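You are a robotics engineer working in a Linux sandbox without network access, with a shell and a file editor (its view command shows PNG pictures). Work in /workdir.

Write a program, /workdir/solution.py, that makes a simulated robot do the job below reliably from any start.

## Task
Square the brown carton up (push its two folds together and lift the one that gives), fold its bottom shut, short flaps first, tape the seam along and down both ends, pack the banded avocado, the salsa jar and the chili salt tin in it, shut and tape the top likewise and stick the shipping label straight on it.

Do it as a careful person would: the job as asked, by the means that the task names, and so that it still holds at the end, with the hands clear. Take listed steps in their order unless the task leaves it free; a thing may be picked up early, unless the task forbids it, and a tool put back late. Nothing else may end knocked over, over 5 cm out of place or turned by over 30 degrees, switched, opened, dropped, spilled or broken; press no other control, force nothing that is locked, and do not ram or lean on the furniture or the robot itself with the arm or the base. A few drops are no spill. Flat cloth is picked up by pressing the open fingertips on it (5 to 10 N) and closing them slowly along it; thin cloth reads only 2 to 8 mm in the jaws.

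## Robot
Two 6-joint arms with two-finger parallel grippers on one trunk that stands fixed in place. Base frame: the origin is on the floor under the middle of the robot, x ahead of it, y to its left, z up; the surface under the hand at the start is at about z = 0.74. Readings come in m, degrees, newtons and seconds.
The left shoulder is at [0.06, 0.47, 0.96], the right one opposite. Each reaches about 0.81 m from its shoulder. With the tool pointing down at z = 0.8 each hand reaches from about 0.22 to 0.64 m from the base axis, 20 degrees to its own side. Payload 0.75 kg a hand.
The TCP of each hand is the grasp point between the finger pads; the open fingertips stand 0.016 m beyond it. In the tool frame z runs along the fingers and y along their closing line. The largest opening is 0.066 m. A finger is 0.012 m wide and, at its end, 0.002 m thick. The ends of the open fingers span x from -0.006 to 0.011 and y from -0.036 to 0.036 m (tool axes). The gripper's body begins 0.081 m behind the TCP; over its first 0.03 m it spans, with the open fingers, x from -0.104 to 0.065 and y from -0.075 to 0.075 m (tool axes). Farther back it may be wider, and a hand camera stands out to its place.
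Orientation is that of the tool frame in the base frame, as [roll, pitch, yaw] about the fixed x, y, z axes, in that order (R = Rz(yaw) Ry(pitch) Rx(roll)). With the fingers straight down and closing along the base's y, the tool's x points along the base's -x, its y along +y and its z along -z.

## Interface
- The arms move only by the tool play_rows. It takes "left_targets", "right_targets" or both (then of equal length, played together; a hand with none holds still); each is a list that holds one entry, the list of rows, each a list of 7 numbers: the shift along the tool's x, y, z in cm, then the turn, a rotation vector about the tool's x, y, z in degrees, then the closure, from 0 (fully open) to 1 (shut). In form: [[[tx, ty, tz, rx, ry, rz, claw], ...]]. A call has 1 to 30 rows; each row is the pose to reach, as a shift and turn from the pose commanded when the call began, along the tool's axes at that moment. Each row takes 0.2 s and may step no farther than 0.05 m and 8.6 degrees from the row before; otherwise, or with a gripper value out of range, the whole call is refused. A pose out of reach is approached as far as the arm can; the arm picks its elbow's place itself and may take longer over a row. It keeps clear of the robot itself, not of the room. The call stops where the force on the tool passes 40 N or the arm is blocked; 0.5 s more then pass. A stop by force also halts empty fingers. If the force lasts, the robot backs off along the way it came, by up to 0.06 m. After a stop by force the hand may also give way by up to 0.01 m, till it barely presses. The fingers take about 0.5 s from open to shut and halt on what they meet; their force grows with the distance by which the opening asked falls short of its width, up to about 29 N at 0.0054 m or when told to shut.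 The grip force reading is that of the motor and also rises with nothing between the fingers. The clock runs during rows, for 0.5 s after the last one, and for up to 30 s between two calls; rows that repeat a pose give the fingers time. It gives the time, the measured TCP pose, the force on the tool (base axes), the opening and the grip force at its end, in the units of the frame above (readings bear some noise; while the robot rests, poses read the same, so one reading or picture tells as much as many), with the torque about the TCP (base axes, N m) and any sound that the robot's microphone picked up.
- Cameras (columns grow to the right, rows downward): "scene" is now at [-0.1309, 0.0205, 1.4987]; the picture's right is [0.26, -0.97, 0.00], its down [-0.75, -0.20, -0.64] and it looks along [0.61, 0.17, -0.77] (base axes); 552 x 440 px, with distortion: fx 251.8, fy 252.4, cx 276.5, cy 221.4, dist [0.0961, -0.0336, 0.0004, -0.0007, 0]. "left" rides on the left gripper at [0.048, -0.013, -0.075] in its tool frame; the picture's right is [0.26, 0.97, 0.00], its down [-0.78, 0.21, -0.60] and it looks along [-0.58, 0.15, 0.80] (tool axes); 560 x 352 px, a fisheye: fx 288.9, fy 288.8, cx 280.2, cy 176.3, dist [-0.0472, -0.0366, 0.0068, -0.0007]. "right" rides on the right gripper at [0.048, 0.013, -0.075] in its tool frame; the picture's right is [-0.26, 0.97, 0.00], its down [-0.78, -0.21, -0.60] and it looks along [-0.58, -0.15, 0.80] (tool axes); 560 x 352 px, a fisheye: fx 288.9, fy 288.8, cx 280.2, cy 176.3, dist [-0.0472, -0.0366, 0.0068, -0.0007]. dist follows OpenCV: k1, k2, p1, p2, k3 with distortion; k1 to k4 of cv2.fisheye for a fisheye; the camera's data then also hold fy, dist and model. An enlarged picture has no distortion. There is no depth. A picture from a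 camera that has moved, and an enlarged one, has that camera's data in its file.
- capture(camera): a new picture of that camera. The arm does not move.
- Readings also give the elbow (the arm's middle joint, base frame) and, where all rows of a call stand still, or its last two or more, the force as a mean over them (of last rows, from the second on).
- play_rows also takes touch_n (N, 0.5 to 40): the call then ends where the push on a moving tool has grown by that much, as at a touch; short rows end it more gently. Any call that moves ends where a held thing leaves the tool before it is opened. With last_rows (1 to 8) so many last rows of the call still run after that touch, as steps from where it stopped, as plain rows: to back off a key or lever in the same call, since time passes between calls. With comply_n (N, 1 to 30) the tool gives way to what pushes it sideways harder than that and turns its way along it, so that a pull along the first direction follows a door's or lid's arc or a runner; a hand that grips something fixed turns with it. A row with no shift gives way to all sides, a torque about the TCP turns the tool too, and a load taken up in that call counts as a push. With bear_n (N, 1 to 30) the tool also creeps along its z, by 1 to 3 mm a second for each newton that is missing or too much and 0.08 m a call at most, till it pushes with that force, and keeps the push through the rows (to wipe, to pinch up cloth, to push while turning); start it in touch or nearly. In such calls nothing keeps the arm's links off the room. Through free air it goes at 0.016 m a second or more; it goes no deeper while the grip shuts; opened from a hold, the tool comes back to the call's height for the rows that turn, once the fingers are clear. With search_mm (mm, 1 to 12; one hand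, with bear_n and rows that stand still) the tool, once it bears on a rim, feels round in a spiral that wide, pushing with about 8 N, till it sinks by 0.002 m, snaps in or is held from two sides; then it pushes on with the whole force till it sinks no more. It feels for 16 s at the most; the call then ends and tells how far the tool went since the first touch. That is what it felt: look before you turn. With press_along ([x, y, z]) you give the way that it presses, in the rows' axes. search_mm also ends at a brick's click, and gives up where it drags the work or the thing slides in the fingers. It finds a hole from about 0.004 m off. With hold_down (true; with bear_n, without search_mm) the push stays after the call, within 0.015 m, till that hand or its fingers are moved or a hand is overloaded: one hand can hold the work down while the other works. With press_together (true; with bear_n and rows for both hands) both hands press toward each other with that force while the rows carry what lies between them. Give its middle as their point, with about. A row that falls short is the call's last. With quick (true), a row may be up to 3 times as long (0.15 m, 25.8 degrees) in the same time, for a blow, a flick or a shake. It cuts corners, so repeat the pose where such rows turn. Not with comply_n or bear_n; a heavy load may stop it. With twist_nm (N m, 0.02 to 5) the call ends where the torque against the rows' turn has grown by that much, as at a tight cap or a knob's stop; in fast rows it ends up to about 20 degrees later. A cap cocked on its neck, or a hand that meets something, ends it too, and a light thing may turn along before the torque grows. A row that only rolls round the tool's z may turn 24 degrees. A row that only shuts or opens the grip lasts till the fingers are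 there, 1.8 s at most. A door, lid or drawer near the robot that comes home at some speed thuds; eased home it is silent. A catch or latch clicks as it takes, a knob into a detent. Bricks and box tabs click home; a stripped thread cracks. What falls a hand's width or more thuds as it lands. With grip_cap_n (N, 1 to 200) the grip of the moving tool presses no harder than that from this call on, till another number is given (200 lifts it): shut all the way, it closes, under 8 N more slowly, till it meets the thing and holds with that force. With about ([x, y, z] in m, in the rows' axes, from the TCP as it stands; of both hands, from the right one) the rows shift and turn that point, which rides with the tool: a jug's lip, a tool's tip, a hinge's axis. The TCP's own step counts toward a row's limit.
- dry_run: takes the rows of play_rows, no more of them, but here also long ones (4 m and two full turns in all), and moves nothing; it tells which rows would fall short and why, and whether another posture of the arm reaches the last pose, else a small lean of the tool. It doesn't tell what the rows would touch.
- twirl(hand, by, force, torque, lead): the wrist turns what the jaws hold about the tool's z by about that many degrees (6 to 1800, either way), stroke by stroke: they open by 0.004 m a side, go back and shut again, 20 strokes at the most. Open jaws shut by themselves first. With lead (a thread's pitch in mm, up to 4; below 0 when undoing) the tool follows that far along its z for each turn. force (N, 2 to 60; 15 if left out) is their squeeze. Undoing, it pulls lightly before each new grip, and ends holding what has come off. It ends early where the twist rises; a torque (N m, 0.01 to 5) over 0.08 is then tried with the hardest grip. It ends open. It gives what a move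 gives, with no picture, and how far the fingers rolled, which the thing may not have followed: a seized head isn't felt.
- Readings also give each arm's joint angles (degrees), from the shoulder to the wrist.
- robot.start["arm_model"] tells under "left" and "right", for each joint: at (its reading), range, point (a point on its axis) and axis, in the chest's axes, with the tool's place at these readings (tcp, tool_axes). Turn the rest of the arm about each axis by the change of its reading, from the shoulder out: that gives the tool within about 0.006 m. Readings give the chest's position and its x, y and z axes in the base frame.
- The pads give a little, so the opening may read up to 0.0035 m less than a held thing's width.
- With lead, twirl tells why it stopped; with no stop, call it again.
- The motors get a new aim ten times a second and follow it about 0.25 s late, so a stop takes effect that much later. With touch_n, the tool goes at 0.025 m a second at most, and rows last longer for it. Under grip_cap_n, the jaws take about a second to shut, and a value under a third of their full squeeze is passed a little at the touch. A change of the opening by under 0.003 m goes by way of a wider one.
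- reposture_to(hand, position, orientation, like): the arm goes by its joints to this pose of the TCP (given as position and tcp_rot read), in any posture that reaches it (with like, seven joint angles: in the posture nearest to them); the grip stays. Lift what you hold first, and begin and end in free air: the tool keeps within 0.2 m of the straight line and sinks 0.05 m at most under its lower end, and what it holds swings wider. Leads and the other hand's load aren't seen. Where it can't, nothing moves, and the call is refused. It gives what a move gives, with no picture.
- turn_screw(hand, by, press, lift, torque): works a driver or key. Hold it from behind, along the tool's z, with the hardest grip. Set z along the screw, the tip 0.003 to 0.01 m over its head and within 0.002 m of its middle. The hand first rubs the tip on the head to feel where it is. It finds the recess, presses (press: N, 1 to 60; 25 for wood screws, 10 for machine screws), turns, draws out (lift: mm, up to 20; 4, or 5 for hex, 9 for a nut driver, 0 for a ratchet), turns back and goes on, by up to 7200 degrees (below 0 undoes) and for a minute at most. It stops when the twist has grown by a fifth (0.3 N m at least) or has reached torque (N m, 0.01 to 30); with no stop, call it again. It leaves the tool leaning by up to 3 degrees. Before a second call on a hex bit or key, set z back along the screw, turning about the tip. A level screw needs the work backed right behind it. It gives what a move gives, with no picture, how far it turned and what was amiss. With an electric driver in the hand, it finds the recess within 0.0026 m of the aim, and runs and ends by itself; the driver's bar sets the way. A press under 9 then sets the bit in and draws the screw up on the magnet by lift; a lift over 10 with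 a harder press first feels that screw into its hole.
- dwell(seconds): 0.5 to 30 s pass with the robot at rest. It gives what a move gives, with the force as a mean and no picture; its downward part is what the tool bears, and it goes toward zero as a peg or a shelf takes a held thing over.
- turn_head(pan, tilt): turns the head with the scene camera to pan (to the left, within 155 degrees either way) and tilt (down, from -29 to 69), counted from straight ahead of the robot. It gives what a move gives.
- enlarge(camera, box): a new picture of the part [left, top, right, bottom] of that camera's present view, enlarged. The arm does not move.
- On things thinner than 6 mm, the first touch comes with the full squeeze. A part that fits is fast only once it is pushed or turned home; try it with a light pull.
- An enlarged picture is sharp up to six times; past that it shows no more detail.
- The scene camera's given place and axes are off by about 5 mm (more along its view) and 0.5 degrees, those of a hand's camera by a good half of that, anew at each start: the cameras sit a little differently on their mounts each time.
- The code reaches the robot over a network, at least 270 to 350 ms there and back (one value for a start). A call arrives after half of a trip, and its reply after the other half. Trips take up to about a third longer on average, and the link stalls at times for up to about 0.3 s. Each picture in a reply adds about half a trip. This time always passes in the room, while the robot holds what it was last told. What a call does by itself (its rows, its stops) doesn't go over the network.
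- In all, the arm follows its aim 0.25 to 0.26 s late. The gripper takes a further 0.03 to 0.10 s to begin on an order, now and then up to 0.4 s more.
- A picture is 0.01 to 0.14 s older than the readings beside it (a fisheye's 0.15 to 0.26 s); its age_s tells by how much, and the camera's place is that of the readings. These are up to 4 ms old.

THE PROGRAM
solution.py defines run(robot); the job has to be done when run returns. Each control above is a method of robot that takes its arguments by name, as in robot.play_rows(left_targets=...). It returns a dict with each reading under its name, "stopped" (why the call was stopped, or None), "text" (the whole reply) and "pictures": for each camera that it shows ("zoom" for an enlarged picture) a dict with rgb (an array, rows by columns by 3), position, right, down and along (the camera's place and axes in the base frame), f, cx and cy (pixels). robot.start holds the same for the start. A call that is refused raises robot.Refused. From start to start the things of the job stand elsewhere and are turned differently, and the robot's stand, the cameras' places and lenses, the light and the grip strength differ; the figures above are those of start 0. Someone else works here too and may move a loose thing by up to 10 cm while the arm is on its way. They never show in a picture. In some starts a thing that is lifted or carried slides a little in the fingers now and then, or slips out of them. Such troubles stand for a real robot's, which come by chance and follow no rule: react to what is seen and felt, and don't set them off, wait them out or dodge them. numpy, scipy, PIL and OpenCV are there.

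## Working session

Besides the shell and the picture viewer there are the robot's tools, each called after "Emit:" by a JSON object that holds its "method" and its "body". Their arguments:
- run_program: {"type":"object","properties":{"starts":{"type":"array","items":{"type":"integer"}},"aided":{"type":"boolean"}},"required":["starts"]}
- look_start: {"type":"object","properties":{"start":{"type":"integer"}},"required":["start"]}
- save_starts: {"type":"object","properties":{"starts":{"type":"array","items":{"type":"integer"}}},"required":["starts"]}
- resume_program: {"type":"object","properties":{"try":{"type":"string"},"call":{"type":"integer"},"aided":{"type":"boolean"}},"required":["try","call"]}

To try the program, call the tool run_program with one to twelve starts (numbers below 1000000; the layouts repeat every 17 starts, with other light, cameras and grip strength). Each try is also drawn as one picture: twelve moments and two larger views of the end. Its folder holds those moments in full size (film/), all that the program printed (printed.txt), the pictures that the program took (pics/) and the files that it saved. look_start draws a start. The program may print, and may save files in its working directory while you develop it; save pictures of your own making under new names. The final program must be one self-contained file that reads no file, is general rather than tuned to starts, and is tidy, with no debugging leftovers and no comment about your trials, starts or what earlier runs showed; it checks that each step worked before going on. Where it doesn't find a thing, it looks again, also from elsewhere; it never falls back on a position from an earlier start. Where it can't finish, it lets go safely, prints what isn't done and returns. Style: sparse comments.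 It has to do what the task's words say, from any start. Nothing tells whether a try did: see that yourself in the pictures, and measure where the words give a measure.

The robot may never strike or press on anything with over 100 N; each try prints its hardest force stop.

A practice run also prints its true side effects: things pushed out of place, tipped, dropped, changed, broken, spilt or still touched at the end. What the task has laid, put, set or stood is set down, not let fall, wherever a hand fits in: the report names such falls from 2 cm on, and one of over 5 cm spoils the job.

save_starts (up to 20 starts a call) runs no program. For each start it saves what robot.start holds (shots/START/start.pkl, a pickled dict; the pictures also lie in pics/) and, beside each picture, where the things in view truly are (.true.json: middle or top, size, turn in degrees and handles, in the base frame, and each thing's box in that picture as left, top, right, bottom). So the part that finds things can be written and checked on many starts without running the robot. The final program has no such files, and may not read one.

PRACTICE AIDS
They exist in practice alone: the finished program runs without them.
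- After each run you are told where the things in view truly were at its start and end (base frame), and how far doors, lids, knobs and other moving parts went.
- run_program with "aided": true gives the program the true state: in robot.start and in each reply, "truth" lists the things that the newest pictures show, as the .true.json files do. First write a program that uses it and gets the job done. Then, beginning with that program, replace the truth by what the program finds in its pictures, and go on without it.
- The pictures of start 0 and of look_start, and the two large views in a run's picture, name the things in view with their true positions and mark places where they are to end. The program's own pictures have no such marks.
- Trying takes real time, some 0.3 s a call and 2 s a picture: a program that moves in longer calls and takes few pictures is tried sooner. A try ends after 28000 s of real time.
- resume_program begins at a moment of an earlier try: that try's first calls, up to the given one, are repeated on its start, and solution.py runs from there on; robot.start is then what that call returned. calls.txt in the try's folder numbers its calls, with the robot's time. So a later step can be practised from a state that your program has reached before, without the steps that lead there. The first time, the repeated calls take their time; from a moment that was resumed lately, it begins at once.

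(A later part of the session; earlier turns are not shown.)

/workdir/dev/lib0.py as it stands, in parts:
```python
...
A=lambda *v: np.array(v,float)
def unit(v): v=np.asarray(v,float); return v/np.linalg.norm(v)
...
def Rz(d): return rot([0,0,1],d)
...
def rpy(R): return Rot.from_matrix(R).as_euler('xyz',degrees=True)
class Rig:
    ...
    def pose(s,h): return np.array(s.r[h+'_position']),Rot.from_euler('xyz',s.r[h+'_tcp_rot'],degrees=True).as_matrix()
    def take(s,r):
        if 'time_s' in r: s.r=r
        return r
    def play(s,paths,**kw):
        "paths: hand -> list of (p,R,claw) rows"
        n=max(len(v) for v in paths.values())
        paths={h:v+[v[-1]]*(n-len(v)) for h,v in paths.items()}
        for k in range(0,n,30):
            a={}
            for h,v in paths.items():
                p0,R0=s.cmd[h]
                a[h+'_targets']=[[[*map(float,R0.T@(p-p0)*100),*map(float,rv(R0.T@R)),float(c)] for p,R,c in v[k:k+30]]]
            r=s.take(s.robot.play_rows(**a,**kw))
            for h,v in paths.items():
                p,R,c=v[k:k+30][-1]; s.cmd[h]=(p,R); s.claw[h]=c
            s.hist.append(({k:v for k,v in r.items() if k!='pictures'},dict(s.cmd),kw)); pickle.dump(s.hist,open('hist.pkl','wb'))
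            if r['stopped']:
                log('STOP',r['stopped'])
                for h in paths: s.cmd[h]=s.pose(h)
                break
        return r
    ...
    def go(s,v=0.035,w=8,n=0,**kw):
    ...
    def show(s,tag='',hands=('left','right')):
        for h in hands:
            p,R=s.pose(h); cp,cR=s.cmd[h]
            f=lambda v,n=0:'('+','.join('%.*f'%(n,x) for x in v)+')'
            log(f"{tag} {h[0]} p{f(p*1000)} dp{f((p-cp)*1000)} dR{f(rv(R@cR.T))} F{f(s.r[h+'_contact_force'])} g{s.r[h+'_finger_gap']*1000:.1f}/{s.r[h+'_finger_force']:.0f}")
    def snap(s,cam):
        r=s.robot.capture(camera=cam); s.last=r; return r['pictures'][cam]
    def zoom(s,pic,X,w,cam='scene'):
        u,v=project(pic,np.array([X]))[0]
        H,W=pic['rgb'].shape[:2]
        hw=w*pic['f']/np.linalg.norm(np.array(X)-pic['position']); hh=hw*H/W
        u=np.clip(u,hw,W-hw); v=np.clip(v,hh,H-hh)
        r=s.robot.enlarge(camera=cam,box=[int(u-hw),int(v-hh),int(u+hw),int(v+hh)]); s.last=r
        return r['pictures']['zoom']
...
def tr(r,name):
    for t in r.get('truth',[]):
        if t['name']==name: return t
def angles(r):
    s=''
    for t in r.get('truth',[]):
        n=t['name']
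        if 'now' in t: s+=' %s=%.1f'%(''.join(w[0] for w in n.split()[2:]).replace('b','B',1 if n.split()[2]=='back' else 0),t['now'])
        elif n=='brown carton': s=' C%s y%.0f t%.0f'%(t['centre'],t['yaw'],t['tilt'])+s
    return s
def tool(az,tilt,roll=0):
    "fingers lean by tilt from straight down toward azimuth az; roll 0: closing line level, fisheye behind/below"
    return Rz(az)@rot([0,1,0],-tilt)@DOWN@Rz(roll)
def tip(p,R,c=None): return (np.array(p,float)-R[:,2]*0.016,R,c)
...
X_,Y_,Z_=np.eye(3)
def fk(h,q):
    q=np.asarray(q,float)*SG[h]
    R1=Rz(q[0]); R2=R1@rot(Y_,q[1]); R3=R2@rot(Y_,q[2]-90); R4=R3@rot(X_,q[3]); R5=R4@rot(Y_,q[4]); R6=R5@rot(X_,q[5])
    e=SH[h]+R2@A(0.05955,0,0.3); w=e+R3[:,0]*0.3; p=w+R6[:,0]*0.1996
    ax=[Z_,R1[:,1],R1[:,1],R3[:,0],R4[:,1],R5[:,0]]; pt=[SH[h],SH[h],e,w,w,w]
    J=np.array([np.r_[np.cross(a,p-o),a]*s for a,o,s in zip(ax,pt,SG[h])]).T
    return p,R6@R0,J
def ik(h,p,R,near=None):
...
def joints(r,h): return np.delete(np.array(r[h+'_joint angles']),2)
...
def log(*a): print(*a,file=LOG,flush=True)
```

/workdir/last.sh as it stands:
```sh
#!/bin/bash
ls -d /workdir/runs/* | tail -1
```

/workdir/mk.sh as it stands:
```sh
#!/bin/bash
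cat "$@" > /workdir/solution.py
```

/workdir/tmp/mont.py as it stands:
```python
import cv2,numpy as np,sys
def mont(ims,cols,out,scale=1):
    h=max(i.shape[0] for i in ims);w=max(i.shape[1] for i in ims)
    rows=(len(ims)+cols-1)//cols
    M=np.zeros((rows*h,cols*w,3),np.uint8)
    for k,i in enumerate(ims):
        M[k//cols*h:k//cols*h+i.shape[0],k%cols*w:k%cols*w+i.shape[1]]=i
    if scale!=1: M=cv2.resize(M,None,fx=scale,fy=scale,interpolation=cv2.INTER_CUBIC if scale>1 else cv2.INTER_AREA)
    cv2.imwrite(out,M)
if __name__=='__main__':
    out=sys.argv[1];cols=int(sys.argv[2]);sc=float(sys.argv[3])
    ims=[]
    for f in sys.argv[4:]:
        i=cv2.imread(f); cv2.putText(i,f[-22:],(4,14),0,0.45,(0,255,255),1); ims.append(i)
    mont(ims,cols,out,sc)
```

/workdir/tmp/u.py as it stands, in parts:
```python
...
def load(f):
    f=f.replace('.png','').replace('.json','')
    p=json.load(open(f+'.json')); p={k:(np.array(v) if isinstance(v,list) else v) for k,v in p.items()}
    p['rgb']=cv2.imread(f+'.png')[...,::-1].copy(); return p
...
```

View /workdir/tmp/a.png

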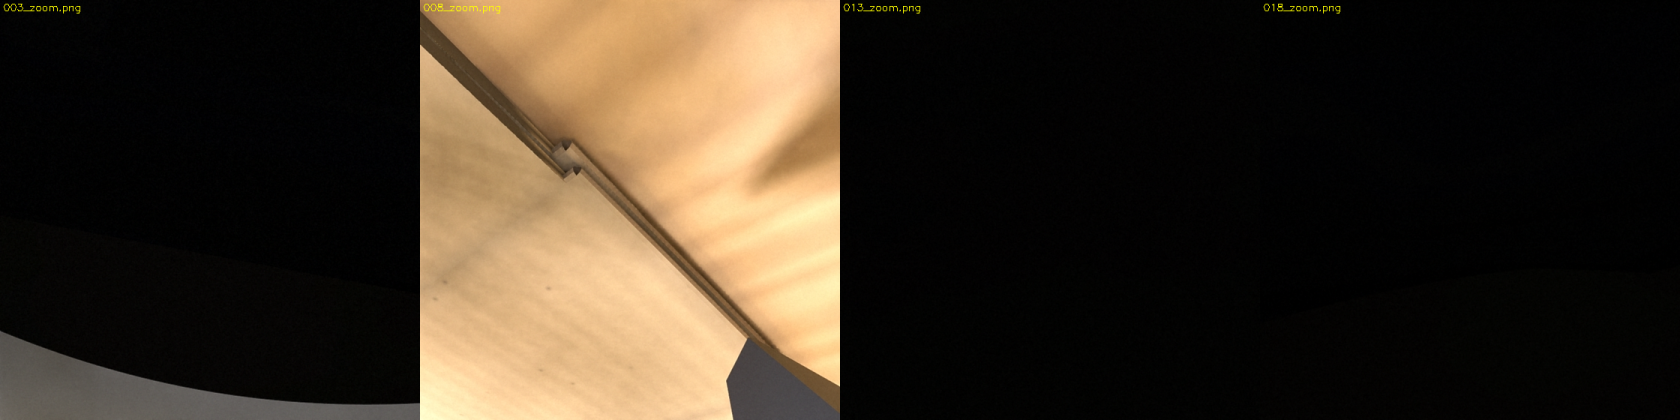

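```bash
cd /workdir
cat >> dev/lib0.py <<'E'
KP=A(43,265,227,10,37,10.4)
def lean(h,P,F,near=None):
    "command that makes the tool at pose P exert the force F"
    q=ik(h,P[0],P[1],near); J=fk(h,q)[2]
    p,R,_=fk(h,q+np.degrees(J[:3].T@np.array(F,float)/KP))
    return (p,R)+tuple(P[2:])
def sync(g,h,p,R):
    g.take(g.robot.reposture_to(hand=h,position=[*map(float,p)],orientation=[*map(float,rpy(R))])); g.cmd[h]=(np.array(p,float),R)
E
cat > dev/p2.py <<'E'
def run(robot):
    g=Rig(robot)
    g.take(robot.turn_head(pan=-10,tilt=50))
    sync(g,'left',[0.36,0.1,0.9],tool(-90,20)); sync(g,'right',[0.36,-0.32,0.9],tool(90,20))
    p=g.snap('scene')
    for tl,tr_,F in ((20,18,24),(12,10,24),(28,24,24)):
        C=tr(g.last if not g.r.get('truth') else g.r,'brown carton'); c=A(*C['centre']); u=Rz(C['yaw'])[:,0]; c[2]=0
        RL,RR=tool(C['yaw'],tl),tool(C['yaw']+180,tr_)
        a,b=c-0.1*u,c+0.24*u
        g.go(left=tip(a-0.02*u+Z_*0.8,RL,0.3),right=tip(b+0.02*u+Z_*0.8,RR,0.3))
        g.go(left=tip(a-0.02*u+Z_*0.738,RL),right=tip(b+0.02*u+Z_*0.740,RR),v=0.01); g.show()
        a=a-0.005*u+Z_*0.741; b=b+0.005*u+Z_*0.744
        g.go(left=lean('left',tip(a,RL),5*u-4*Z_),right=lean('right',tip(b,RR),-5*u-2*Z_),v=0.005); g.show(); log(angles(g.r)[:70])
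        for f,dz in ((12,0),(F,0),(F,0.008),(F,0.016),(F,0.024),(F+6,0.024)):
            g.go(left=lean('left',tip(a,RL),f*u-8*Z_),right=lean('right',tip(b+Z_*dz,RR),-f*u),v=0.005); g.show((f,dz)); log(angles(g.r)[:70])
        g.zoom(p,[0.36,-0.14,0.78],0.27)
        g.go(left=lean('left',tip(a,RL),5*u-4*Z_),right=lean('right',tip(b,RR),-5*u-2*Z_),v=0.01)
        g.go(left=[tip(a-0.02*u+Z_*0.005,RL),tip(a-0.02*u+Z_*0.06,RL)],right=[tip(b+0.02*u+Z_*0.005,RR),tip(b+0.02*u+Z_*0.06,RR)],v=0.02)
E
./mk.sh dev/lib0.py dev/p2.py
```

```text
(no output)
```

Emit:
{"method": "run_program", "body": {"starts": [0], "aided": true}}

```text
start 0: the program ran to its end; ended at 105 s after 40 calls; force stops 3, the hardest at 44 N; side effects: none; picture: runs/009_start0/film.png
truly, at the start (base frame, m): brown carton middle [0.363, -0.065, 0.742], turned -89.0 degrees; banded avocado middle [0.316, 0.183, 0.772], turned -86.0 degrees; brown carton inside top [0.318, -0.066, 0.813], turned -89.0 degrees; salsa jar middle [0.383, 0.24, 0.778], turned -86.0 degrees; chili salt tin middle [0.388, 0.15, 0.761], turned -86.0 degrees; shipping label middle [0.534, 0.18, 0.815], turned -113.0 degrees; brown carton left wall middle [0.362, -0.035, 0.748], turned to 2.0 degrees (shut 90.0, open 0.0); brown carton left bottom flap middle [0.279, -0.037, 0.748], turned to 0.0 degrees (shut 90.0, open 0.0); brown carton front bottom flap middle [0.276, -0.067, 0.742], turned to 0.0 degrees (shut 90.0, open 0.0); brown carton left top flap middle [0.444, -0.033, 0.748], turned to 0.0 degrees (shut 90.0, open 0.0); brown carton front top flap middle [0.449, -0.063, 0.742], turned to 0.0 degrees (shut 90.0, open 0.0); brown carton back wall middle [0.366, -0.205, 0.751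], turned to 178.0 degrees (shut 90.0, open 0.0); brown carton back bottom flap middle [0.279, -0.207, 0.751], turned to 0.0 degrees (shut 90.0, open 0.0); brown carton back top flap middle [0.452, -0.203, 0.751], turned to 0.0 degrees (shut 90.0, open 0.0); goods tray middle [0.352, 0.193, 0.746], turned -86.0 degrees; label feeder middle [0.558, 0.17, 0.777], turned -113.0 degrees
truly, at the end (base frame, m): brown carton middle [0.358, -0.171, 0.742], turned -77.0 degrees; banded avocado middle [0.316, 0.183, 0.772], turned -86.0 degrees; brown carton inside top [0.314, -0.181, 0.813], turned -77.0 degrees; salsa jar middle [0.383, 0.24, 0.778], turned -86.0 degrees; chili salt tin middle [0.388, 0.15, 0.761], turned -86.0 degrees; shipping label middle [0.534, 0.18, 0.815], turned -113.0 degrees; brown carton right wall middle [0.396, -0.337, 0.744], turned to 2.0 degrees (shut 90.0, open 0.0); red tape gun middle [0.479, -0.44, 0.769], turned -4.0 degrees; brown carton back wall middle [0.389, -0.307, 0.751], turned to 178.0 degrees (shut 90.0, open 0.0); brown carton right bottom flap middle [0.315, -0.355, 0.744], turned to 0.3 degrees (shut 90.0, open 0.0); brown carton right top flap middle [0.476, -0.318, 0.744], turned to 0.2 degrees (shut 90.0, open 0.0); brown carton back bottom flap middle [0.305, -0.326, 0.751], turned to 0.0 degrees (shut 90.0, open 0.0); brown carton left wall middle [0.351, -0.141, 0.748], turned to 2.0 degrees (shut 90.0, open 0.0); brown carton back top flap middle [0.473, -0.288, 0.751], turned to 0.0 degrees (shut 90.0, open 0.0); brown carton left top flap middle [0.431, -0.123, 0.748], turned to -0.0 degrees (shut 90.0, open 0.0); brown carton left bottom flap middle [0.271, -0.16, 0.748], turned to -0.4 degrees (shut 90.0,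 open 0.0)
truly, parts that move: brown carton left wall turns from 90 (shut) to 0 (open) degrees: 2 at the start, 2 to 5.7 on the way, 2 at the end; brown carton left bottom flap turns from 90 (shut) to 0 (open) degrees: 0 at the start, -0.4 to 0 on the way, -0.4 at the end; brown carton front bottom flap turns from 90 (shut) to 0 (open) degrees: 0 at the start, 0 to 0.7 on the way, 0.6 at the end; brown carton left top flap turns from 90 (shut) to 0 (open) degrees: 0 at the start, 0 to 0 on the way, -0 at the end; brown carton front top flap turns from 90 (shut) to 0 (open) degrees: 0 at the start, 0 to 0.4 on the way, 0.4 at the end; brown carton back wall turns from 90 (shut) to 0 (open) degrees: 178 at the start, 174.3 to 178 on the way, 178 at the end; brown carton back bottom flap turns from 90 (shut) to 0 (open) degrees: 0 at the start, 0 to 0 on the way, 0 at the end; brown carton back top flap turns from 90 (shut) to 0 (open) degrees: 0 at the start, 0 to 0 on the way, 0 at the end
```

```bash
cd $(/workdir/last.sh); cat log.txt | cut -c1-120| paste - - - | sed 's/dR([^)]*)//g'; cd pics;  python3 /workdir/tmp/mont.py /workdir/tmp/a.png 3 1 *zoom.png
```

```text
 l p(361,64,756) dp(0,4,3)  F(-6,9,17) g45.1/0	 r p(367,-331,760) dp(-1,-1,4)  F(-6,-6,26) g47.3/4	STOP stopped in row 7 (right hand): the force on the tool passed its limit at 40 N (the readings are from after the stop
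 l p(366,51,756) dp(0,0,0)  F(1,-3,3) g45.8/0	 r p(367,-329,760) dp(0,0,0)  F(-2,-0,5) g46.4/1	 C[0.363, -0.065, 0.742] y-89 t0 lw=2.0 ltf=0.0 lbf=0.0 Bw=178.0 ftf=0
(12, 0) l p(357,45,755) dp(32,33,-2)  F(-3,26,12) g46.0/0	(12, 0) r p(366,-316,762) dp(11,-39,-3)  F(-5,-28,5) g46.2/1	 C[0.363, -0.067, 0.743] y-87 t1 lw=2.0 Bw=178.0 ltf=0.0 lbf=-0.2 Bbf=
STOP stopped in row 6 (right hand): the arm was blocked (hand on something outside); the commanded pose is now the measu	(24, 0) l p(357,45,756) dp(0,0,0)  F(2,-1,0) g46.0/0	(24, 0) r p(368,-316,761) dp(0,0,0)  F(-2,-0,0) g46.2/0
 C[0.363, -0.067, 0.742] y-86 t0 lw=2.0 Bw=178.0 ltf=0.0 lbf=-0.4 Bbf=	STOP stopped in row 15 (left hand): the force on the tool passed its limit at 41 N (the readings are from after the stop	(24, 0.008) l p(357,44,756) dp(0,0,0)  F(3,-3,3) g46.2/1
(24, 0.008) r p(366,-316,761) dp(0,0,0)  F(-2,-1,0) g46.2/0	 C[0.363, -0.067, 0.743] y-87 t1 lw=2.0 Bw=178.0 ltf=0.0 lbf=-0.4 Bbf=	STOP stopped in row 15 (right hand): the arm was blocked (hand on something outside); the commanded pose is now the meas
(24, 0.016) l p(358,44,756) dp(0,0,0)  F(3,-1,3) g46.4/1	(24, 0.016) r p(365,-316,766) dp(0,0,0)  F(0,-0,0) g46.2/0	 C[0.363, -0.067, 0.744] y-87 t1 lw=2.0 Bw=178.0 ltf=0.0 lbf=-0.4 Bbf=
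STOP stopped in row 15 (right hand): the arm was blocked (hand on something outside); the commanded pose is now the meas	(24, 0.024) l p(358,44,757) dp(0,0,0)  F(2,-2,1) g46.2/1	(24, 0.024) r p(365,-316,772) dp(0,0,0)  F(-1,-1,2) g46.2/0
 C[0.363, -0.067, 0.746] y-87 t2 lw=2.0 Bw=178.0 ltf=0.0 lbf=-0.4 Bbf=	STOP stopped in row 16 (right hand): the arm was blocked (hand on something outside); the commanded pose is now the meas	(30, 0.024) l p(357,43,758) dp(0,0,0)  F(3,-3,0) g46.2/0
(30, 0.024) r p(365,-315,775) dp(0,0,0)  F(-0,-0,1) g46.2/0	 C[0.363, -0.066, 0.747] y-87 t3 lw=2.0 Bw=178.0 ltf=0.0 lbf=-0.4 Bbf=	 l p(358,60,758) dp(2,0,4)  F(-1,1,3) g46.2/0
 r p(378,-325,760) dp(2,1,4)  F(2,1,4) g46.2/0	 l p(350,46,756) dp(8,17,-1)  F(-12,24,12) g45.8/0	 r p(375,-312,760) dp(6,-17,-1)  F(-5,-12,3) g46.2/0
 C[0.36, -0.064, 0.742] y-86 t0 lw=2.0 Bw=178.0 lbf=-0.4 ltf=0.0 Bbf=0	STOP stopped in row 6 (left hand): the force on the tool passed its limit at 44 N (the readings are from after the stop)	(12, 0) l p(350,46,756) dp(0,0,0)  F(1,-2,3) g45.5/0
(12, 0) r p(376,-312,760) dp(0,0,0)  F(-1,-1,-2) g46.2/0	 C[0.361, -0.065, 0.742] y-86 t0 lw=2.0 Bw=178.0 lbf=-0.4 ltf=0.0 Bbf=	STOP stopped in row 15 (right hand): the arm was blocked (hand on something outside); the commanded pose is now the meas
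(24, 0) l p(350,46,756) dp(0,0,0)  F(1,-2,4) g45.3/0	(24, 0) r p(377,-312,761) dp(0,0,0)  F(-2,-1,-1) g46.2/0	 C[0.361, -0.064, 0.743] y-86 t1 lw=2.0 Bw=178.0 lbf=-0.4 ltf=0.0 Bbf=
STOP stopped in row 15 (right hand): the arm was blocked (hand on something outside); the commanded pose is now the meas	(24, 0.008) l p(350,46,756) dp(0,0,0)  F(1,-1,5) g45.3/0	(24, 0.008) r p(376,-312,761) dp(0,0,0)  F(4,-0,-1) g46.2/0
 C[0.361, -0.064, 0.743] y-86 t1 lw=2.0 Bw=178.0 lbf=-0.4 ltf=0.0 Bbf=	STOP stopped in row 15 (right hand): the arm was blocked (hand on something outside); the commanded pose is now the meas	(24, 0.016) l p(350,46,756) dp(0,0,0)  F(1,-2,4) g45.3/0
(24, 0.016) r p(374,-312,765) dp(0,0,0)  F(0,-2,-0) g46.2/0	 C[0.361, -0.064, 0.743] y-86 t1 lw=3.0 Bw=177.0 lbf=-0.4 ltf=0.0 Bbf=	STOP stopped in row 15 (right hand): the arm was blocked (hand on something outside); the commanded pose is now the meas
(24, 0.024) l p(350,46,756) dp(0,0,0)  F(1,-2,4) g45.3/0	(24, 0.024) r p(372,-312,770) dp(0,0,0)  F(-4,-1,2) g46.2/0	 C[0.36, -0.064, 0.743] y-86 t1 lw=2.0 Bw=178.0 lbf=-0.4 ltf=0.0 Bbf=0
(30, 0.024) l p(267,-46,781) dp(1,4,2)  F(-4,8,3) g46.2/0	(30, 0.024) r p(330,-209,792) dp(-3,-4,-8)  F(-1,-0,-6) g46.2/0	 C[0.354, -0.095, 0.742] y-82 t0 lbf=-0.4 Bw=178.0 Bbf=0.0 fbf=0.7 lw=
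 l p(336,-15,756) dp(1,2,4)  F(-1,2,4) g46.2/0	 r p(414,-401,767) dp(4,3,12)  F(-13,-1,26) g45.1/0	 l p(335,-30,755) dp(8,9,1)  F(-7,16,10) g46.0/0
 r p(410,-385,761) dp(8,-16,1)  F(8,-10,6) g46.0/0	 C[0.357, -0.141, 0.744] y-76 t1 lw=2.0 Bw=178.0 ltf=0.0 lbf=-0.4 Bbf=	(12, 0) l p(340,-29,754) dp(25,22,-1)  F(-4,23,16) g45.8/0
(12, 0) r p(412,-385,763) dp(16,-46,-2)  F(6,-26,-0) g46.2/0	 C[0.359, -0.14, 0.743] y-77 t1 lw=3.0 Bw=177.0 ltf=0.0 lbf=-0.4 Bbf=0	STOP stopped in row 4 (right hand): the arm was blocked (hand on something outside); the commanded pose is now the measu
(24, 0) l p(341,-29,755) dp(0,0,0)  F(0,0,2) g46.0/0	(24, 0) r p(413,-385,764) dp(0,0,0)  F(2,-2,-0) g46.0/0	 C[0.36, -0.14, 0.743] y-78 t1 lw=3.3 Bw=176.7 ltf=0.0 lbf=-0.4 ftf=0.
STOP stopped in row 15 (right hand): the arm was blocked (hand on something outside); the commanded pose is now the meas	(24, 0.008) l p(341,-29,755) dp(0,0,0)  F(-0,2,4) g45.8/0	(24, 0.008) r p(412,-386,767) dp(0,0,0)  F(2,-1,-0) g46.2/0
 C[0.359, -0.141, 0.743] y-78 t1 lw=3.4 Bw=176.6 ltf=0.0 lbf=-0.4 ftf=	STOP stopped in row 15 (right hand): the arm was blocked (hand on something outside); the commanded pose is now the meas	(24, 0.016) l p(341,-29,754) dp(0,0,0)  F(1,1,0) g46.0/0
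(24, 0.016) r p(414,-385,776) dp(0,0,0)  F(2,-1,-0) g46.2/0	 C[0.36, -0.141, 0.744] y-78 t1 lw=5.4 Bw=174.6 ltf=0.0 lbf=-0.4 ftf=0	STOP stopped in row 15 (right hand): the arm was blocked (hand on something outside); the commanded pose is now the meas
(24, 0.024) l p(342,-28,754) dp(0,0,0)  F(-1,1,0) g46.0/0	(24, 0.024) r p(415,-384,786) dp(0,0,0)  F(2,-3,1) g46.2/0	 C[0.361, -0.14, 0.746] y-79 t2 lw=5.6 Bw=174.4 ltf=0.0 lbf=-0.4 ftf=0
STOP stopped in row 15 (right hand): the arm was blocked (hand on something outside); the commanded pose is now the meas	(30, 0.024) l p(341,-28,754) dp(0,0,0)  F(-0,2,1) g46.0/0	(30, 0.024) r p(416,-384,790) dp(0,0,0)  F(0,-2,1) g46.2/0
 C[0.36, -0.14, 0.748] y-79 t2 lw=5.7 Bw=174.3 ltf=0.0 lbf=-0.4 ftf=0.		
```

```bash
cd /workdir; python3 - <<'E'
import sys; sys.path.insert(0,'tmp')
from u import *
H=pickle.load(open('runs/009_start0/hist.pkl','rb'))
np.set_printoptions(precision=1)
for i,(r,cmd,kw) in enumerate(H):
    if r['stopped']: continue
    for h in ('left','right'):
        if np.linalg.norm(r[h+'_contact_force'])<10: continue
        q=joints(r,h); p,R,J=fk(h,q)
        pm=np.array(r[h+'_position']); Rm=Rot.from_euler('xyz',r[h+'_tcp_rot'],degrees=True).as_matrix()
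        qc=ik(h,*cmd[h],near=q); qm=ik(h,pm,Rm,near=q)
        tau=J.T@np.r_[r[h+'_contact_force'],r[h+'_torque']]
        print(i,h[0],'dq',qm-qc,'tau',tau,'kp*dq',KP*np.radians(qm-qc))
print(H[4][0]['text'][-700:])
E
```

```text
1 l dq [-0.4 -0.5  0.3 -0.   0.9  0.5] tau [-0.5 -6.5 -0.4 -0.1  1.2  0.1] kp*dq [-0.3 -2.4  1.1 -0.   0.6  0.1]
1 r dq [-0.4 -0.8  0.2 -0.2  1.   0.5] tau [-0.6 -6.5 -0.1 -0.2  2.   0. ] kp*dq [-0.3 -3.7  0.7 -0.   0.6  0.1]
3 l dq [-4.6 -0.8  1.3 -2.6  0.9 -1.9] tau [-6.  -1.5  5.5 -2.1  2.8 -0.4] kp*dq [-3.5 -3.5  5.2 -0.4  0.6 -0.4]
3 r dq [-5.9 -0.4  1.2 -3.1 -0.7 -0.7] tau [-7.2  1.2  5.3 -3.  -0.3 -0.4] kp*dq [-4.4 -1.6  4.7 -0.5 -0.5 -0.1]
9 l dq [-1.8 -0.6  0.4 -0.8  0.1  1.3] tau [-2.2 -1.3  3.3 -0.7  1.7  0.2] kp*dq [-1.3 -2.8  1.6 -0.1  0.1  0.2]
9 r dq [-2.3 -0.5  1.  -0.  -0.6  1.1] tau [-2.5  0.3  3.9 -0.9  1.1  0.2] kp*dq [-1.7 -2.2  3.8 -0.  -0.4  0.2]
13 l dq [-1.6 -0.7  1.3 -1.1  0.8 -0.7] tau [-1.9 -1.1  6.7 -1.1  4.5 -0.1] kp*dq [-1.2 -3.2  5.1 -0.2  0.5 -0.1]
13 r dq [-2.6 -0.3  0.6 -1.1 -0.4  1.8] tau [-3.3  0.6  3.3 -1.   0.9  0.2] kp*dq [-2.  -1.2  2.2 -0.2 -0.3  0.3]
20 r dq [ 1.4 -1.1 -0.2  1.5  0.3  0.6] tau [ 1.9 -5.3 -1.9  1.2  1.3  0.3] kp*dq [ 1.  -4.9 -0.8  0.3  0.2  0.1]
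23 r dq [ 0.2 -2.   0.3  0.6  0.5 -1. ] tau [ 0.3 -7.6  0.5  0.1  2.3 -0.2] kp*dq [ 0.1 -9.4  1.3  0.1  0.3 -0.2]
24 l dq [-1.1 -0.6  0.9 -0.5  0.3 -0.5] tau [-0.8 -2.   3.5 -0.6  2.1 -0.1] kp*dq [-0.8 -3.   3.5 -0.1  0.2 -0.1]
24 r dq [-2.3 -0.3 -0.3 -0.6 -0.7  0.6] tau [-3.8 -3.1 -3.8 -0.5 -1.6 -0. ] kp*dq [-1.7 -1.3 -1.2 -0.1 -0.4  0.1]
25 l dq [-3.2 -0.6  0.9 -1.5  1.1 -2.1] tau [-4.1 -4.3  3.4 -1.3  2.2 -0.5] kp*dq [-2.4 -2.9  3.8 -0.3  0.7 -0.4]
25 r dq [-6.4 -0.3 -0.2 -2.7 -1.7 -1. ] tau [-9.1 -1.2 -2.5 -3.  -3.5 -0.4] kp*dq [-4.8 -1.3 -0.9 -0.5 -1.1 -0.2]
31 l dq [-1.4 -0.6  0.4  0.1  0.4 -0.8] tau [-2.1 -3.5  1.9 -0.3  1.4 -0.1] kp*dq [-1.1 -2.7  1.7  0.   0.2 -0.2]
31 r dq [-1.2 -1.6  0.3  0.9  0.7  0.5] tau [-0.9 -5.5 -0.2  0.   2.2  0.2] kp*dq [-0.9 -7.5  1.1  0.2  0.5  0.1]
, 0.7612]
right_tcp_rot: [179.6, 20.0, -91.9]
right_contact_force: [-1.5, -0.5, 0.3]
right_torque: [-0.08, -0.13, -0.07]
right_finger_gap: 0.0462
right_finger_force: 0.2
right_joint angles: [15.5, 23.5, 0.0, 127.6, 41.5, 29.7, -109.3]
right_elbow: [0.228, -0.4229, 1.2111]
left joints allow a turn about the tool's z of: [110.0, -230.0]
right joints allow a turn about the tool's z of: [280.0, -60.0]
chest position: [-0.0003, -0.0, 0.9601]
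chest axes: [[1.0, 0.0, 0.0001], [0.0, 1.0, 0.0], [-0.0001, 0.0, 1.0]]
head pan, tilt: [-9.9, 50.0]
stops so far: 2, the hardest at 40 N
stopped in row 6 (right hand): the arm was blocked (hand on something outside); the commanded pose is now the measured one
```

```bash
cd /workdir; sed -i 's/^KP=A(43,265,227,10,37,10.4)/KP=A(75,260,260,55,110,20)/' dev/lib0.py
cat >> dev/lib0.py <<'E'
def wall(r):
    for t in r.get('truth',[]):
        if t['name'].endswith('wall'): return round(180-t['now'] if 'back' in t['name'] else t['now'],1)
def brief(g,tag=''):
    f=lambda v,n=0:'('+','.join('%.*f'%(n,x) for x in v)+')'
    C=tr(g.r,'brown carton')
    log(tag,*[h[0]+f(g.pose(h)[0]*1000)+'F'+f(g.r[h+'_contact_force']) for h in('left','right')],'w',wall(g.r),*(('C'+f(A(*C['centre'])*1000),C['yaw'],C['tilt']) if C else ()))
E
sed -i "s/log('STOP',r\['stopped'\])/log('STOP',r['stopped'][11:75])/" dev/lib0.py
cat > dev/p2.py <<'E'
def run(robot):
    g=Rig(robot)
    g.take(robot.turn_head(pan=-10,tilt=50))
    sync(g,'left',[0.36,0.1,0.9],tool(-90,20)); sync(g,'right',[0.36,-0.32,0.9],tool(90,20))
    p=g.snap('scene'); g.r['truth']=g.last['truth']
    for tl,tr_,F in ((28,24,22),):
        C=tr(g.r,'brown carton'); c=A(*C['centre']); u=Rz(C['yaw'])[:,0]; c[2]=0
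        RL,RR=tool(C['yaw'],tl),tool(C['yaw']+180,tr_)
        a,b=c-0.1*u,c+0.24*u
        g.go(left=tip(a-0.025*u+Z_*0.8,RL,0.3),right=tip(b+0.025*u+Z_*0.8,RR,0.3))
        g.go(left=tip(a-0.025*u+Z_*0.739,RL),right=tip(b+0.025*u+Z_*0.743,RR),v=0.01); brief(g)
        a=a-0.007*u+Z_*0.741; b=b+0.007*u+Z_*0.747
        g.go(left=lean('left',tip(a,RL),5*u-3*Z_),right=lean('right',tip(b,RR),-5*u),v=0.005); brief(g)
        for f,dz in ((12,0),(F,0),(F,0.008),(F,0.016),(F,0.024),(F,0.032),(F,0.032)):
            g.go(left=lean('left',tip(a,RL),f*u-3*Z_),right=lean('right',tip(b+Z_*dz,RR),-f*u),v=0.005,n=4); brief(g,(f,dz))
            if wall(g.r)>8: break
        g.zoom(p,[0.36,-0.14,0.78],0.27)
        if wall(g.r)>8:
            for th in (20,30,45,60,75,90,100,110):
                f=max(0,12-th/5); t=np.radians(th)
                q=b-0.14*u*(1-np.cos(t))+Z_*(0.13*np.sin(t)-0.005)
                g.go(left=lean('left',tip(a,RL),f*u-3*Z_),right=lean('right',tip(q,RR),-f*u),v=0.008); brief(g,th)
                if th in(45,90): g.zoom(p,[0.36,-0.14,0.78],0.27)
            for d in (0.03,0.06,0.1,0.14):
                g.go(right=tip(q+d*u,RR),v=0.008); brief(g,d)
        g.go(left=[tip(a-0.02*u+Z_*0.005,RL),tip(a-0.02*u+Z_*0.1,RL)],right=(g.cmd['right'][0]+Z_*0.1,RR),v=0.02); brief(g)
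        g.take(robot.dwell(seconds=10)); brief(g)
        g.zoom(p,[0.36,-0.14,0.78],0.27)
E
./mk.sh dev/lib0.py dev/p2.py
```

```text
(no output)
```

Emit:
{"method": "run_program", "body": {"starts": [0], "aided": true}}

```text
start 0: the program ran to its end; ended at 41 s after 18 calls; force stops 0; side effects: none; picture: runs/010_start0/film.png
truly, at the start (base frame, m): brown carton middle [0.363, -0.065, 0.742], turned -89.0 degrees; banded avocado middle [0.316, 0.183, 0.772], turned -86.0 degrees; brown carton inside top [0.318, -0.066, 0.813], turned -89.0 degrees; salsa jar middle [0.383, 0.24, 0.778], turned -86.0 degrees; chili salt tin middle [0.388, 0.15, 0.761], turned -86.0 degrees; shipping label middle [0.534, 0.18, 0.815], turned -113.0 degrees; brown carton left wall middle [0.362, -0.035, 0.748], turned to 2.0 degrees (shut 90.0, open 0.0); brown carton left bottom flap middle [0.279, -0.037, 0.748], turned to 0.0 degrees (shut 90.0, open 0.0); brown carton front bottom flap middle [0.276, -0.067, 0.742], turned to 0.0 degrees (shut 90.0, open 0.0); brown carton left top flap middle [0.444, -0.033, 0.748], turned to 0.0 degrees (shut 90.0, open 0.0); brown carton front top flap middle [0.449, -0.063, 0.742], turned to 0.0 degrees (shut 90.0, open 0.0); brown carton back wall middle [0.366, -0.205, 0.751], turned to 178.0 degrees (shut 90.0, open 0.0); brown carton back bottom flap middle [0.279, -0.207, 0.751], turned to 0.0 degrees (shut 90.0, open 0.0); brown carton back top flap middle [0.452, -0.203, 0.751], turned to 0.0 degrees (shut 90.0, open 0.0); goods tray middle [0.352, 0.193, 0.746], turned -86.0 degrees; label feeder middle [0.558, 0.17, 0.777], turned -113.0 degrees
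truly, at the end (base frame, m): brown carton middle [0.351, -0.055, 0.742], turned -87.0 degrees; banded avocado middle [0.316, 0.183, 0.772], turned -86.0 degrees; brown carton inside top [0.306, -0.057, 0.814], turned -87.0 degrees; salsa jar middle [0.383, 0.24, 0.778], turned -86.0 degrees; chili salt tin middle [0.388, 0.15, 0.761], turned -86.0 degrees; shipping label middle [0.534, 0.18, 0.815], turned -113.0 degrees; brown carton left wall middle [0.349, -0.025, 0.748], turned to 2.0 degrees (shut 90.0, open 0.0); brown carton left top flap middle [0.431, -0.021, 0.748], turned to 0.1 degrees (shut 90.0, open 0.0); brown carton right wall middle [0.359, -0.225, 0.744], turned to 2.0 degrees (shut 90.0, open 0.0); goods tray middle [0.352, 0.193, 0.746], turned -86.0 degrees; brown carton left bottom flap middle [0.267, -0.029, 0.748], turned to 0.1 degrees (shut 90.0, open 0.0); brown carton back wall middle [0.357, -0.195, 0.751], turned to 178.0 degrees (shut 90.0, open 0.0); brown carton right bottom flap middle [0.276, -0.229, 0.744], turned to -0.1 degrees (shut 90.0, open 0.0); brown carton front top flap middle [0.437, -0.051, 0.742], turned to -0.0 degrees (shut 90.0, open 0.0); brown carton back bottom flap middle [0.271, -0.199, 0.75], turned to 0.3 degrees (shut 90.0, open 0.0); brown carton right top flap middle [0.441, -0.221, 0.744], turned to -0.1 degrees (shut 90.0, open 0.0)
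truly, parts that move: brown carton left wall turns from 90 (shut) to 0 (open) degrees: 2 at the start, 2 to 2 on the way, 2 at the end; brown carton left bottom flap turns from 90 (shut) to 0 (open) degrees: 0 at the start, 0 to 0.1 on the way, 0.1 at the end; brown carton front bottom flap turns from 90 (shut) to 0 (open) degrees: 0 at the start, 0 to 0.1 on the way, -0 at the end; brown carton left top flap turns from 90 (shut) to 0 (open) degrees: 0 at the start, 0 to 0.1 on the way, 0.1 at the end; brown carton front top flap turns from 90 (shut) to 0 (open) degrees: 0 at the start, 0 to 0 on the way, -0 at the end; brown carton back wall turns from 90 (shut) to 0 (open) degrees: 178 at the start, 178 to 178 on the way, 178 at the end; brown carton back bottom flap turns from 90 (shut) to 0 (open) degrees: 0 at the start, 0 to 0.3 on the way, 0.3 at the end; brown carton back top flap turns from 90 (shut) to 0 (open) degrees: 0 at the start, 0 to 0.3 on the way, 0.3 at the end
```

```bash
cd $(/workdir/last.sh); cat log.txt; cd pics;  python3 /workdir/tmp/mont.py /workdir/tmp/a.png 4 0.75 *zoom.png
```

```text
 l(360,70,756)F(-6,9,18) r(366,-338,760)F(-6,-4,21) w 2.0 C(363,-65,742) -89.0 0
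 l(370,58,756)F(-7,16,18) r(367,-326,761)F(-4,-10,13) w 2.0 C(363,-65,742) -89.0 0
(12, 0) l(367,53,756)F(-1,16,12) r(362,-312,761)F(-3,-8,4) w 2.0 C(362,-60,742) -87.0 0
(22, 0) l(365,51,756)F(-3,24,10) r(363,-313,761)F(-4,-18,5) w 2.0 C(362,-62,742) -86.0 0
(22, 0.008) l(364,50,755)F(-1,22,10) r(359,-313,761)F(3,-15,-8) w 2.0 C(360,-63,742) -87.0 0
(22, 0.016) l(364,50,755)F(-2,23,8) r(359,-313,769)F(2,-15,-8) w 2.0 C(360,-63,745) -87.0 2
(22, 0.024) l(364,50,755)F(-1,21,10) r(359,-313,778)F(1,-16,-8) w 2.0 C(360,-63,747) -87.0 3
(22, 0.032) l(364,49,755)F(-2,22,10) r(360,-313,786)F(3,-16,-7) w 2.0 C(360,-64,750) -86.0 5
(22, 0.032) l(363,49,755)F(-1,21,10) r(360,-313,786)F(2,-16,-6) w 2.0 C(360,-64,750) -86.0 5
 l(355,74,836)F(0,-1,-7) r(350,-288,888)F(0,-0,-7) w 2.0 C(351,-55,742) -87.0 0
 l(357,73,839)F(2,-1,-4) r(351,-287,890)F(2,0,-4) w 2.0 C(351,-55,742) -87.0 0
```

```bash
cd /workdir; cat >> dev/lib0.py <<'E'
def settle(g,tol=0.0012,n=3,**kw):
    "kw: hand=(p,R): trims the command till the reading is there"
    for i in range(n):
        m={}
        for h,P in kw.items():
            p,R=g.pose(h); e=P[0]-p
            if np.linalg.norm(e)>tol: m[h]=(g.cmd[h][0]+e*0.8,P[1]@R.T@g.cmd[h][1])
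        if not m: break
        g.go(**m,n=2)
def touch(g,h,d,dist,f=4):
    g.go(**{h:(g.cmd[h][0]+unit(d)*dist,None)},v=0.003,touch_n=f)
    return g.pose(h)[0]
E
cat > dev/p2.py <<'E'
def run(robot):
    g=Rig(robot)
    g.take(robot.turn_head(pan=-15,tilt=50))
    sync(g,'left',[0.36,0.0,0.9],tool(-65,35)); sync(g,'right',[0.45,-0.4,0.9],tool(110,20))
    p=g.snap('scene'); g.r['truth']=g.last['truth']
    for tl,tr_,hr in ((40,35,0.004),(40,35,0.007),(40,18,0.001)):
        C=tr(g.r,'brown carton'); c=A(*C['centre']); u=Rz(C['yaw'])[:,0]; c[2]=0
        RL,RR=tool(C['yaw'],tl,90),tool(C['yaw']+180,tr_,90)
        a,b=c-0.1*u,c+0.24*u
        g.go(left=tip(a-0.02*u+Z_*0.8,RL,1),right=tip(b+0.02*u+Z_*0.8,RR,1))
        g.go(left=tip(a-0.02*u+Z_*0.755,RL),right=tip(b+0.02*u+Z_*0.755,RR),v=0.01)
        pl=touch(g,'left',-Z_,0.03); pr=touch(g,'right',-Z_,0.03); brief(g,'touch')
        P=tip(a,RL)[0]; pl[:2]=P[:2]; P=tip(b,RR)[0]; pr[:2]=P[:2]; pr[2]+=hr
        g.go(left=(pl-0.015*u,RL),right=(pr+0.015*u,RR)); settle(g,left=(pl-0.015*u,RL),right=(pr+0.015*u,RR)); brief(g,'set')
        g.go(left=(g.cmd['left'][0]+0.022*u-0.002*Z_,None),right=(g.cmd['right'][0]-0.025*u,None),v=0.004); brief(g,'near')
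        for f,dz in ((15,0),(25,0),(25,0.012),(30,0),(30,0.012)):
            g.go(left=(None,None),right=(g.cmd['right'][0]+Z_*dz,None),n=10,bear_n=f,press_together=True); brief(g,(f,dz))
            if wall(g.r)>8 or np.linalg.norm(g.pose('left')[0]-g.pose('right')[0])<0.33: break
        g.zoom(p,c+0.07*u+0.76*Z_,0.25)
        if wall(g.r)>8: return
        for h in ('left','right'): g.cmd[h]=g.cmd[h]
        d={'left':-u,'right':u}
        g.go(**{h:(g.cmd[h][0]+d[h]*0.08+Z_*0.02,None) for h in d},v=0.02)
        for h,R in (('left',RL),('right',RR)): sync(g,h,np.r_[g.pose(h)[0][:2],0.85],R)
E
./mk.sh dev/lib0.py dev/p2.py
```

```text
(no output)
```

Emit:
{"method": "run_program", "body": {"starts": [4], "aided": true}}

```text
start 4: the program ran to its end; ended at 78 s after 53 calls; force stops 1, the hardest at 40 N; side effects: none; picture: runs/011_start4/film.png
truly, at the start (base frame, m): brown carton middle [0.421, -0.201, 0.742], turned -65.0 degrees; banded avocado middle [0.355, 0.155, 0.772], turned -94.0 degrees; brown carton inside top [0.38, -0.22, 0.813], turned -65.0 degrees; salsa jar middle [0.429, 0.202, 0.778], turned -94.0 degrees; chili salt tin middle [0.423, 0.112, 0.761], turned -94.0 degrees; shipping label middle [0.551, 0.036, 0.815], turned -82.0 degrees; goods tray middle [0.392, 0.16, 0.746], turned -94.0 degrees; brown carton left bottom flap middle [0.333, -0.209, 0.748], turned to 0.0 degrees (shut 90.0, open 0.0); brown carton front bottom flap middle [0.343, -0.238, 0.742], turned to 0.0 degrees (shut 90.0, open 0.0); brown carton left wall middle [0.408, -0.174, 0.748], turned to 2.0 degrees (shut 90.0, open 0.0); brown carton back bottom flap middle [0.401, -0.365, 0.751], turned to 0.0 degrees (shut 90.0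, open 0.0); label feeder middle [0.576, 0.039, 0.777], turned -82.0 degrees; brown carton back wall middle [0.48, -0.328, 0.751], turned to 178.0 degrees (shut 90.0, open 0.0); brown carton left top flap middle [0.483, -0.14, 0.748], turned to 0.0 degrees (shut 90.0, open 0.0); brown carton front top flap middle [0.499, -0.165, 0.742], turned to 0.0 degrees (shut 90.0, open 0.0); brown carton back top flap middle [0.558, -0.292, 0.751], turned to 0.0 degrees (shut 90.0, open 0.0)
truly, at the end (base frame, m): brown carton middle [0.467, -0.215, 0.742], turned -79.0 degrees; banded avocado middle [0.355, 0.155, 0.772], turned -94.0 degrees; brown carton inside top [0.423, -0.224, 0.813], turned -79.0 degrees; salsa jar middle [0.429, 0.202, 0.778], turned -94.0 degrees; chili salt tin middle [0.423, 0.112, 0.761], turned -94.0 degrees; shipping label middle [0.551, 0.036, 0.815], turned -82.0 degrees; red tape gun middle [0.428, -0.564, 0.769], turned 6.0 degrees; brown carton right wall middle [0.499, -0.383, 0.744], turned to 2.0 degrees (shut 90.0, open 0.0); brown carton left wall middle [0.461, -0.186, 0.748], turned to 2.0 degrees (shut 90.0, open 0.0); brown carton right bottom flap middle [0.418, -0.398, 0.744], turned to -0.0 degrees (shut 90.0, open 0.0); brown carton back wall middle [0.493, -0.353, 0.751], turned to 178.0 degrees (shut 90.0, open 0.0); brown carton left bottom flap middle [0.38, -0.201, 0.748], turned to 0.0 degrees (shut 90.0, open 0.0); label feeder middle [0.576, 0.039, 0.777], turned -82.0 degrees; brown carton back bottom flap middle [0.409, -0.369, 0.751], turned to 0.0 degrees (shut 90.0, open 0.0); brown carton left top flap middle [0.542, -0.17, 0.748], turned to 0.0 degrees (shut 90.0, open 0.0); brown carton back top flap middle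 [0.578, -0.337, 0.751], turned to 0.0 degrees (shut 90.0, open 0.0)
truly, parts that move: brown carton left bottom flap turns from 90 (shut) to 0 (open) degrees: 0 at the start, 0 to 0 on the way, 0 at the end; brown carton front bottom flap turns from 90 (shut) to 0 (open) degrees: 0 at the start, 0 to 0 on the way, 0 at the end; brown carton left wall turns from 90 (shut) to 0 (open) degrees: 2 at the start, 2 to 5.5 on the way, 2 at the end; brown carton back bottom flap turns from 90 (shut) to 0 (open) degrees: 0 at the start, 0 to 0 on the way, 0 at the end; brown carton back wall turns from 90 (shut) to 0 (open) degrees: 178 at the start, 174.5 to 178 on the way, 178 at the end; brown carton left top flap turns from 90 (shut) to 0 (open) degrees: 0 at the start, 0 to 0 on the way, 0 at the end; brown carton front top flap turns from 90 (shut) to 0 (open) degrees: 0 at the start, 0 to 0 on the way, 0 at the end; brown carton back top flap turns from 90 (shut) to 0 (open) degrees: 0 at the start, 0 to 0 on the way, 0 at the end
```

```bash
cd $(/workdir/last.sh); cat log.txt; cd pics;  python3 /workdir/tmp/mont.py /workdir/tmp/a.png 3 0.9 *zoom.png
```

```text
STOP row 2 (left hand): the force on the tool changed by as much as w
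STOP row 4 (right hand): the force on the tool changed by as much as 
touch l(364,-77,759)F(-1,2,0) r(529,-445,760)F(2,0,-1) w 2.0 C(421,-201,742) -65.0 0
set l(369,-88,760)F(-4,5,4) r(530,-440,764)F(-2,-0,-5) w 2.0 C(421,-201,742) -65.0 0
near l(379,-106,759)F(-10,17,8) r(527,-436,766)F(16,-8,-0) w 2.0 C(424,-205,742) -66.0 0
(15, 0) l(390,-116,759)F(-14,26,14) r(526,-448,769)F(19,-16,-4) w 3.1 C(431,-215,742) -68.0 0
STOP row 6 (left hand): the force on the tool passed its limit at 40 
(25, 0) l(405,-121,759)F(6,-10,1) r(525,-460,769)F(-4,0,1) w 3.5 C(440,-222,742) -71.0 0
(25, 0.012) l(444,-128,759)F(-15,33,9) r(518,-478,774)F(15,-20,-3) w 5.0 C(465,-233,742) -78.0 0
(30, 0) l(445,-128,759)F(-14,33,9) r(516,-479,774)F(16,-22,-4) w 5.3 C(464,-233,742) -78.0 0
(30, 0.012) l(446,-128,759)F(-9,26,8) r(515,-478,775)F(15,-22,-2) w 5.5 C(465,-233,742) -79.0 0
STOP row 2 (left hand): the force on the tool changed by as much as w
STOP row 4 (right hand): the force on the tool changed by as much as 
touch l(417,-79,758)F(-3,4,1) r(526,-470,763)F(-2,2,-1) w 2.0 C(455,-210,742) -74.0 0
set l(420,-91,758)F(-10,12,4) r(528,-464,769)F(12,-2,-6) w 2.0 C(455,-210,742) -74.0 0
near l(432,-108,759)F(-9,12,6) r(522,-439,770)F(13,-2,-6) w 2.0 C(458,-213,743) -76.0 1
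(15, 0) l(441,-129,759)F(-12,19,8) r(514,-418,770)F(12,-2,-5) w 2.0 C(466,-233,744) -77.0 1
STOP row 2 (left hand): the force on the tool changed by as much as w
STOP row 3 (right hand): the force on the tool changed by as much as 
touch l(434,-101,759)F(-6,7,1) r(524,-492,767)F(-0,-1,-1) w 2.0 C(466,-233,742) -77.0 0
set l(438,-111,759)F(-2,3,3) r(523,-485,766)F(10,-2,-6) w 2.0 C(466,-233,742) -77.0 0
near l(443,-123,759)F(-13,16,4) r(518,-472,767)F(14,-3,-6) w 2.0 C(465,-229,742) -77.0 0
(15, 0) l(444,-123,759)F(-13,18,6) r(517,-472,768)F(12,-5,0) w 2.0 C(465,-229,742) -77.0 0
(25, 0) l(447,-122,759)F(-12,18,6) r(516,-471,768)F(13,-7,0) w 2.0 C(466,-228,742) -78.0 0
(25, 0.012) l(448,-121,759)F(-12,18,6) r(515,-470,768)F(13,-7,-0) w 2.0 C(467,-227,742) -78.0 0
(30, 0) l(450,-120,759)F(-4,9,5) r(514,-469,769)F(13,-10,-1) w 2.0 C(468,-226,742) -79.0 0
(30, 0.012) l(453,-117,759)F(-18,27,6) r(514,-466,770)F(13,-10,-6) w 2.0 C(470,-223,742) -79.0 0
```

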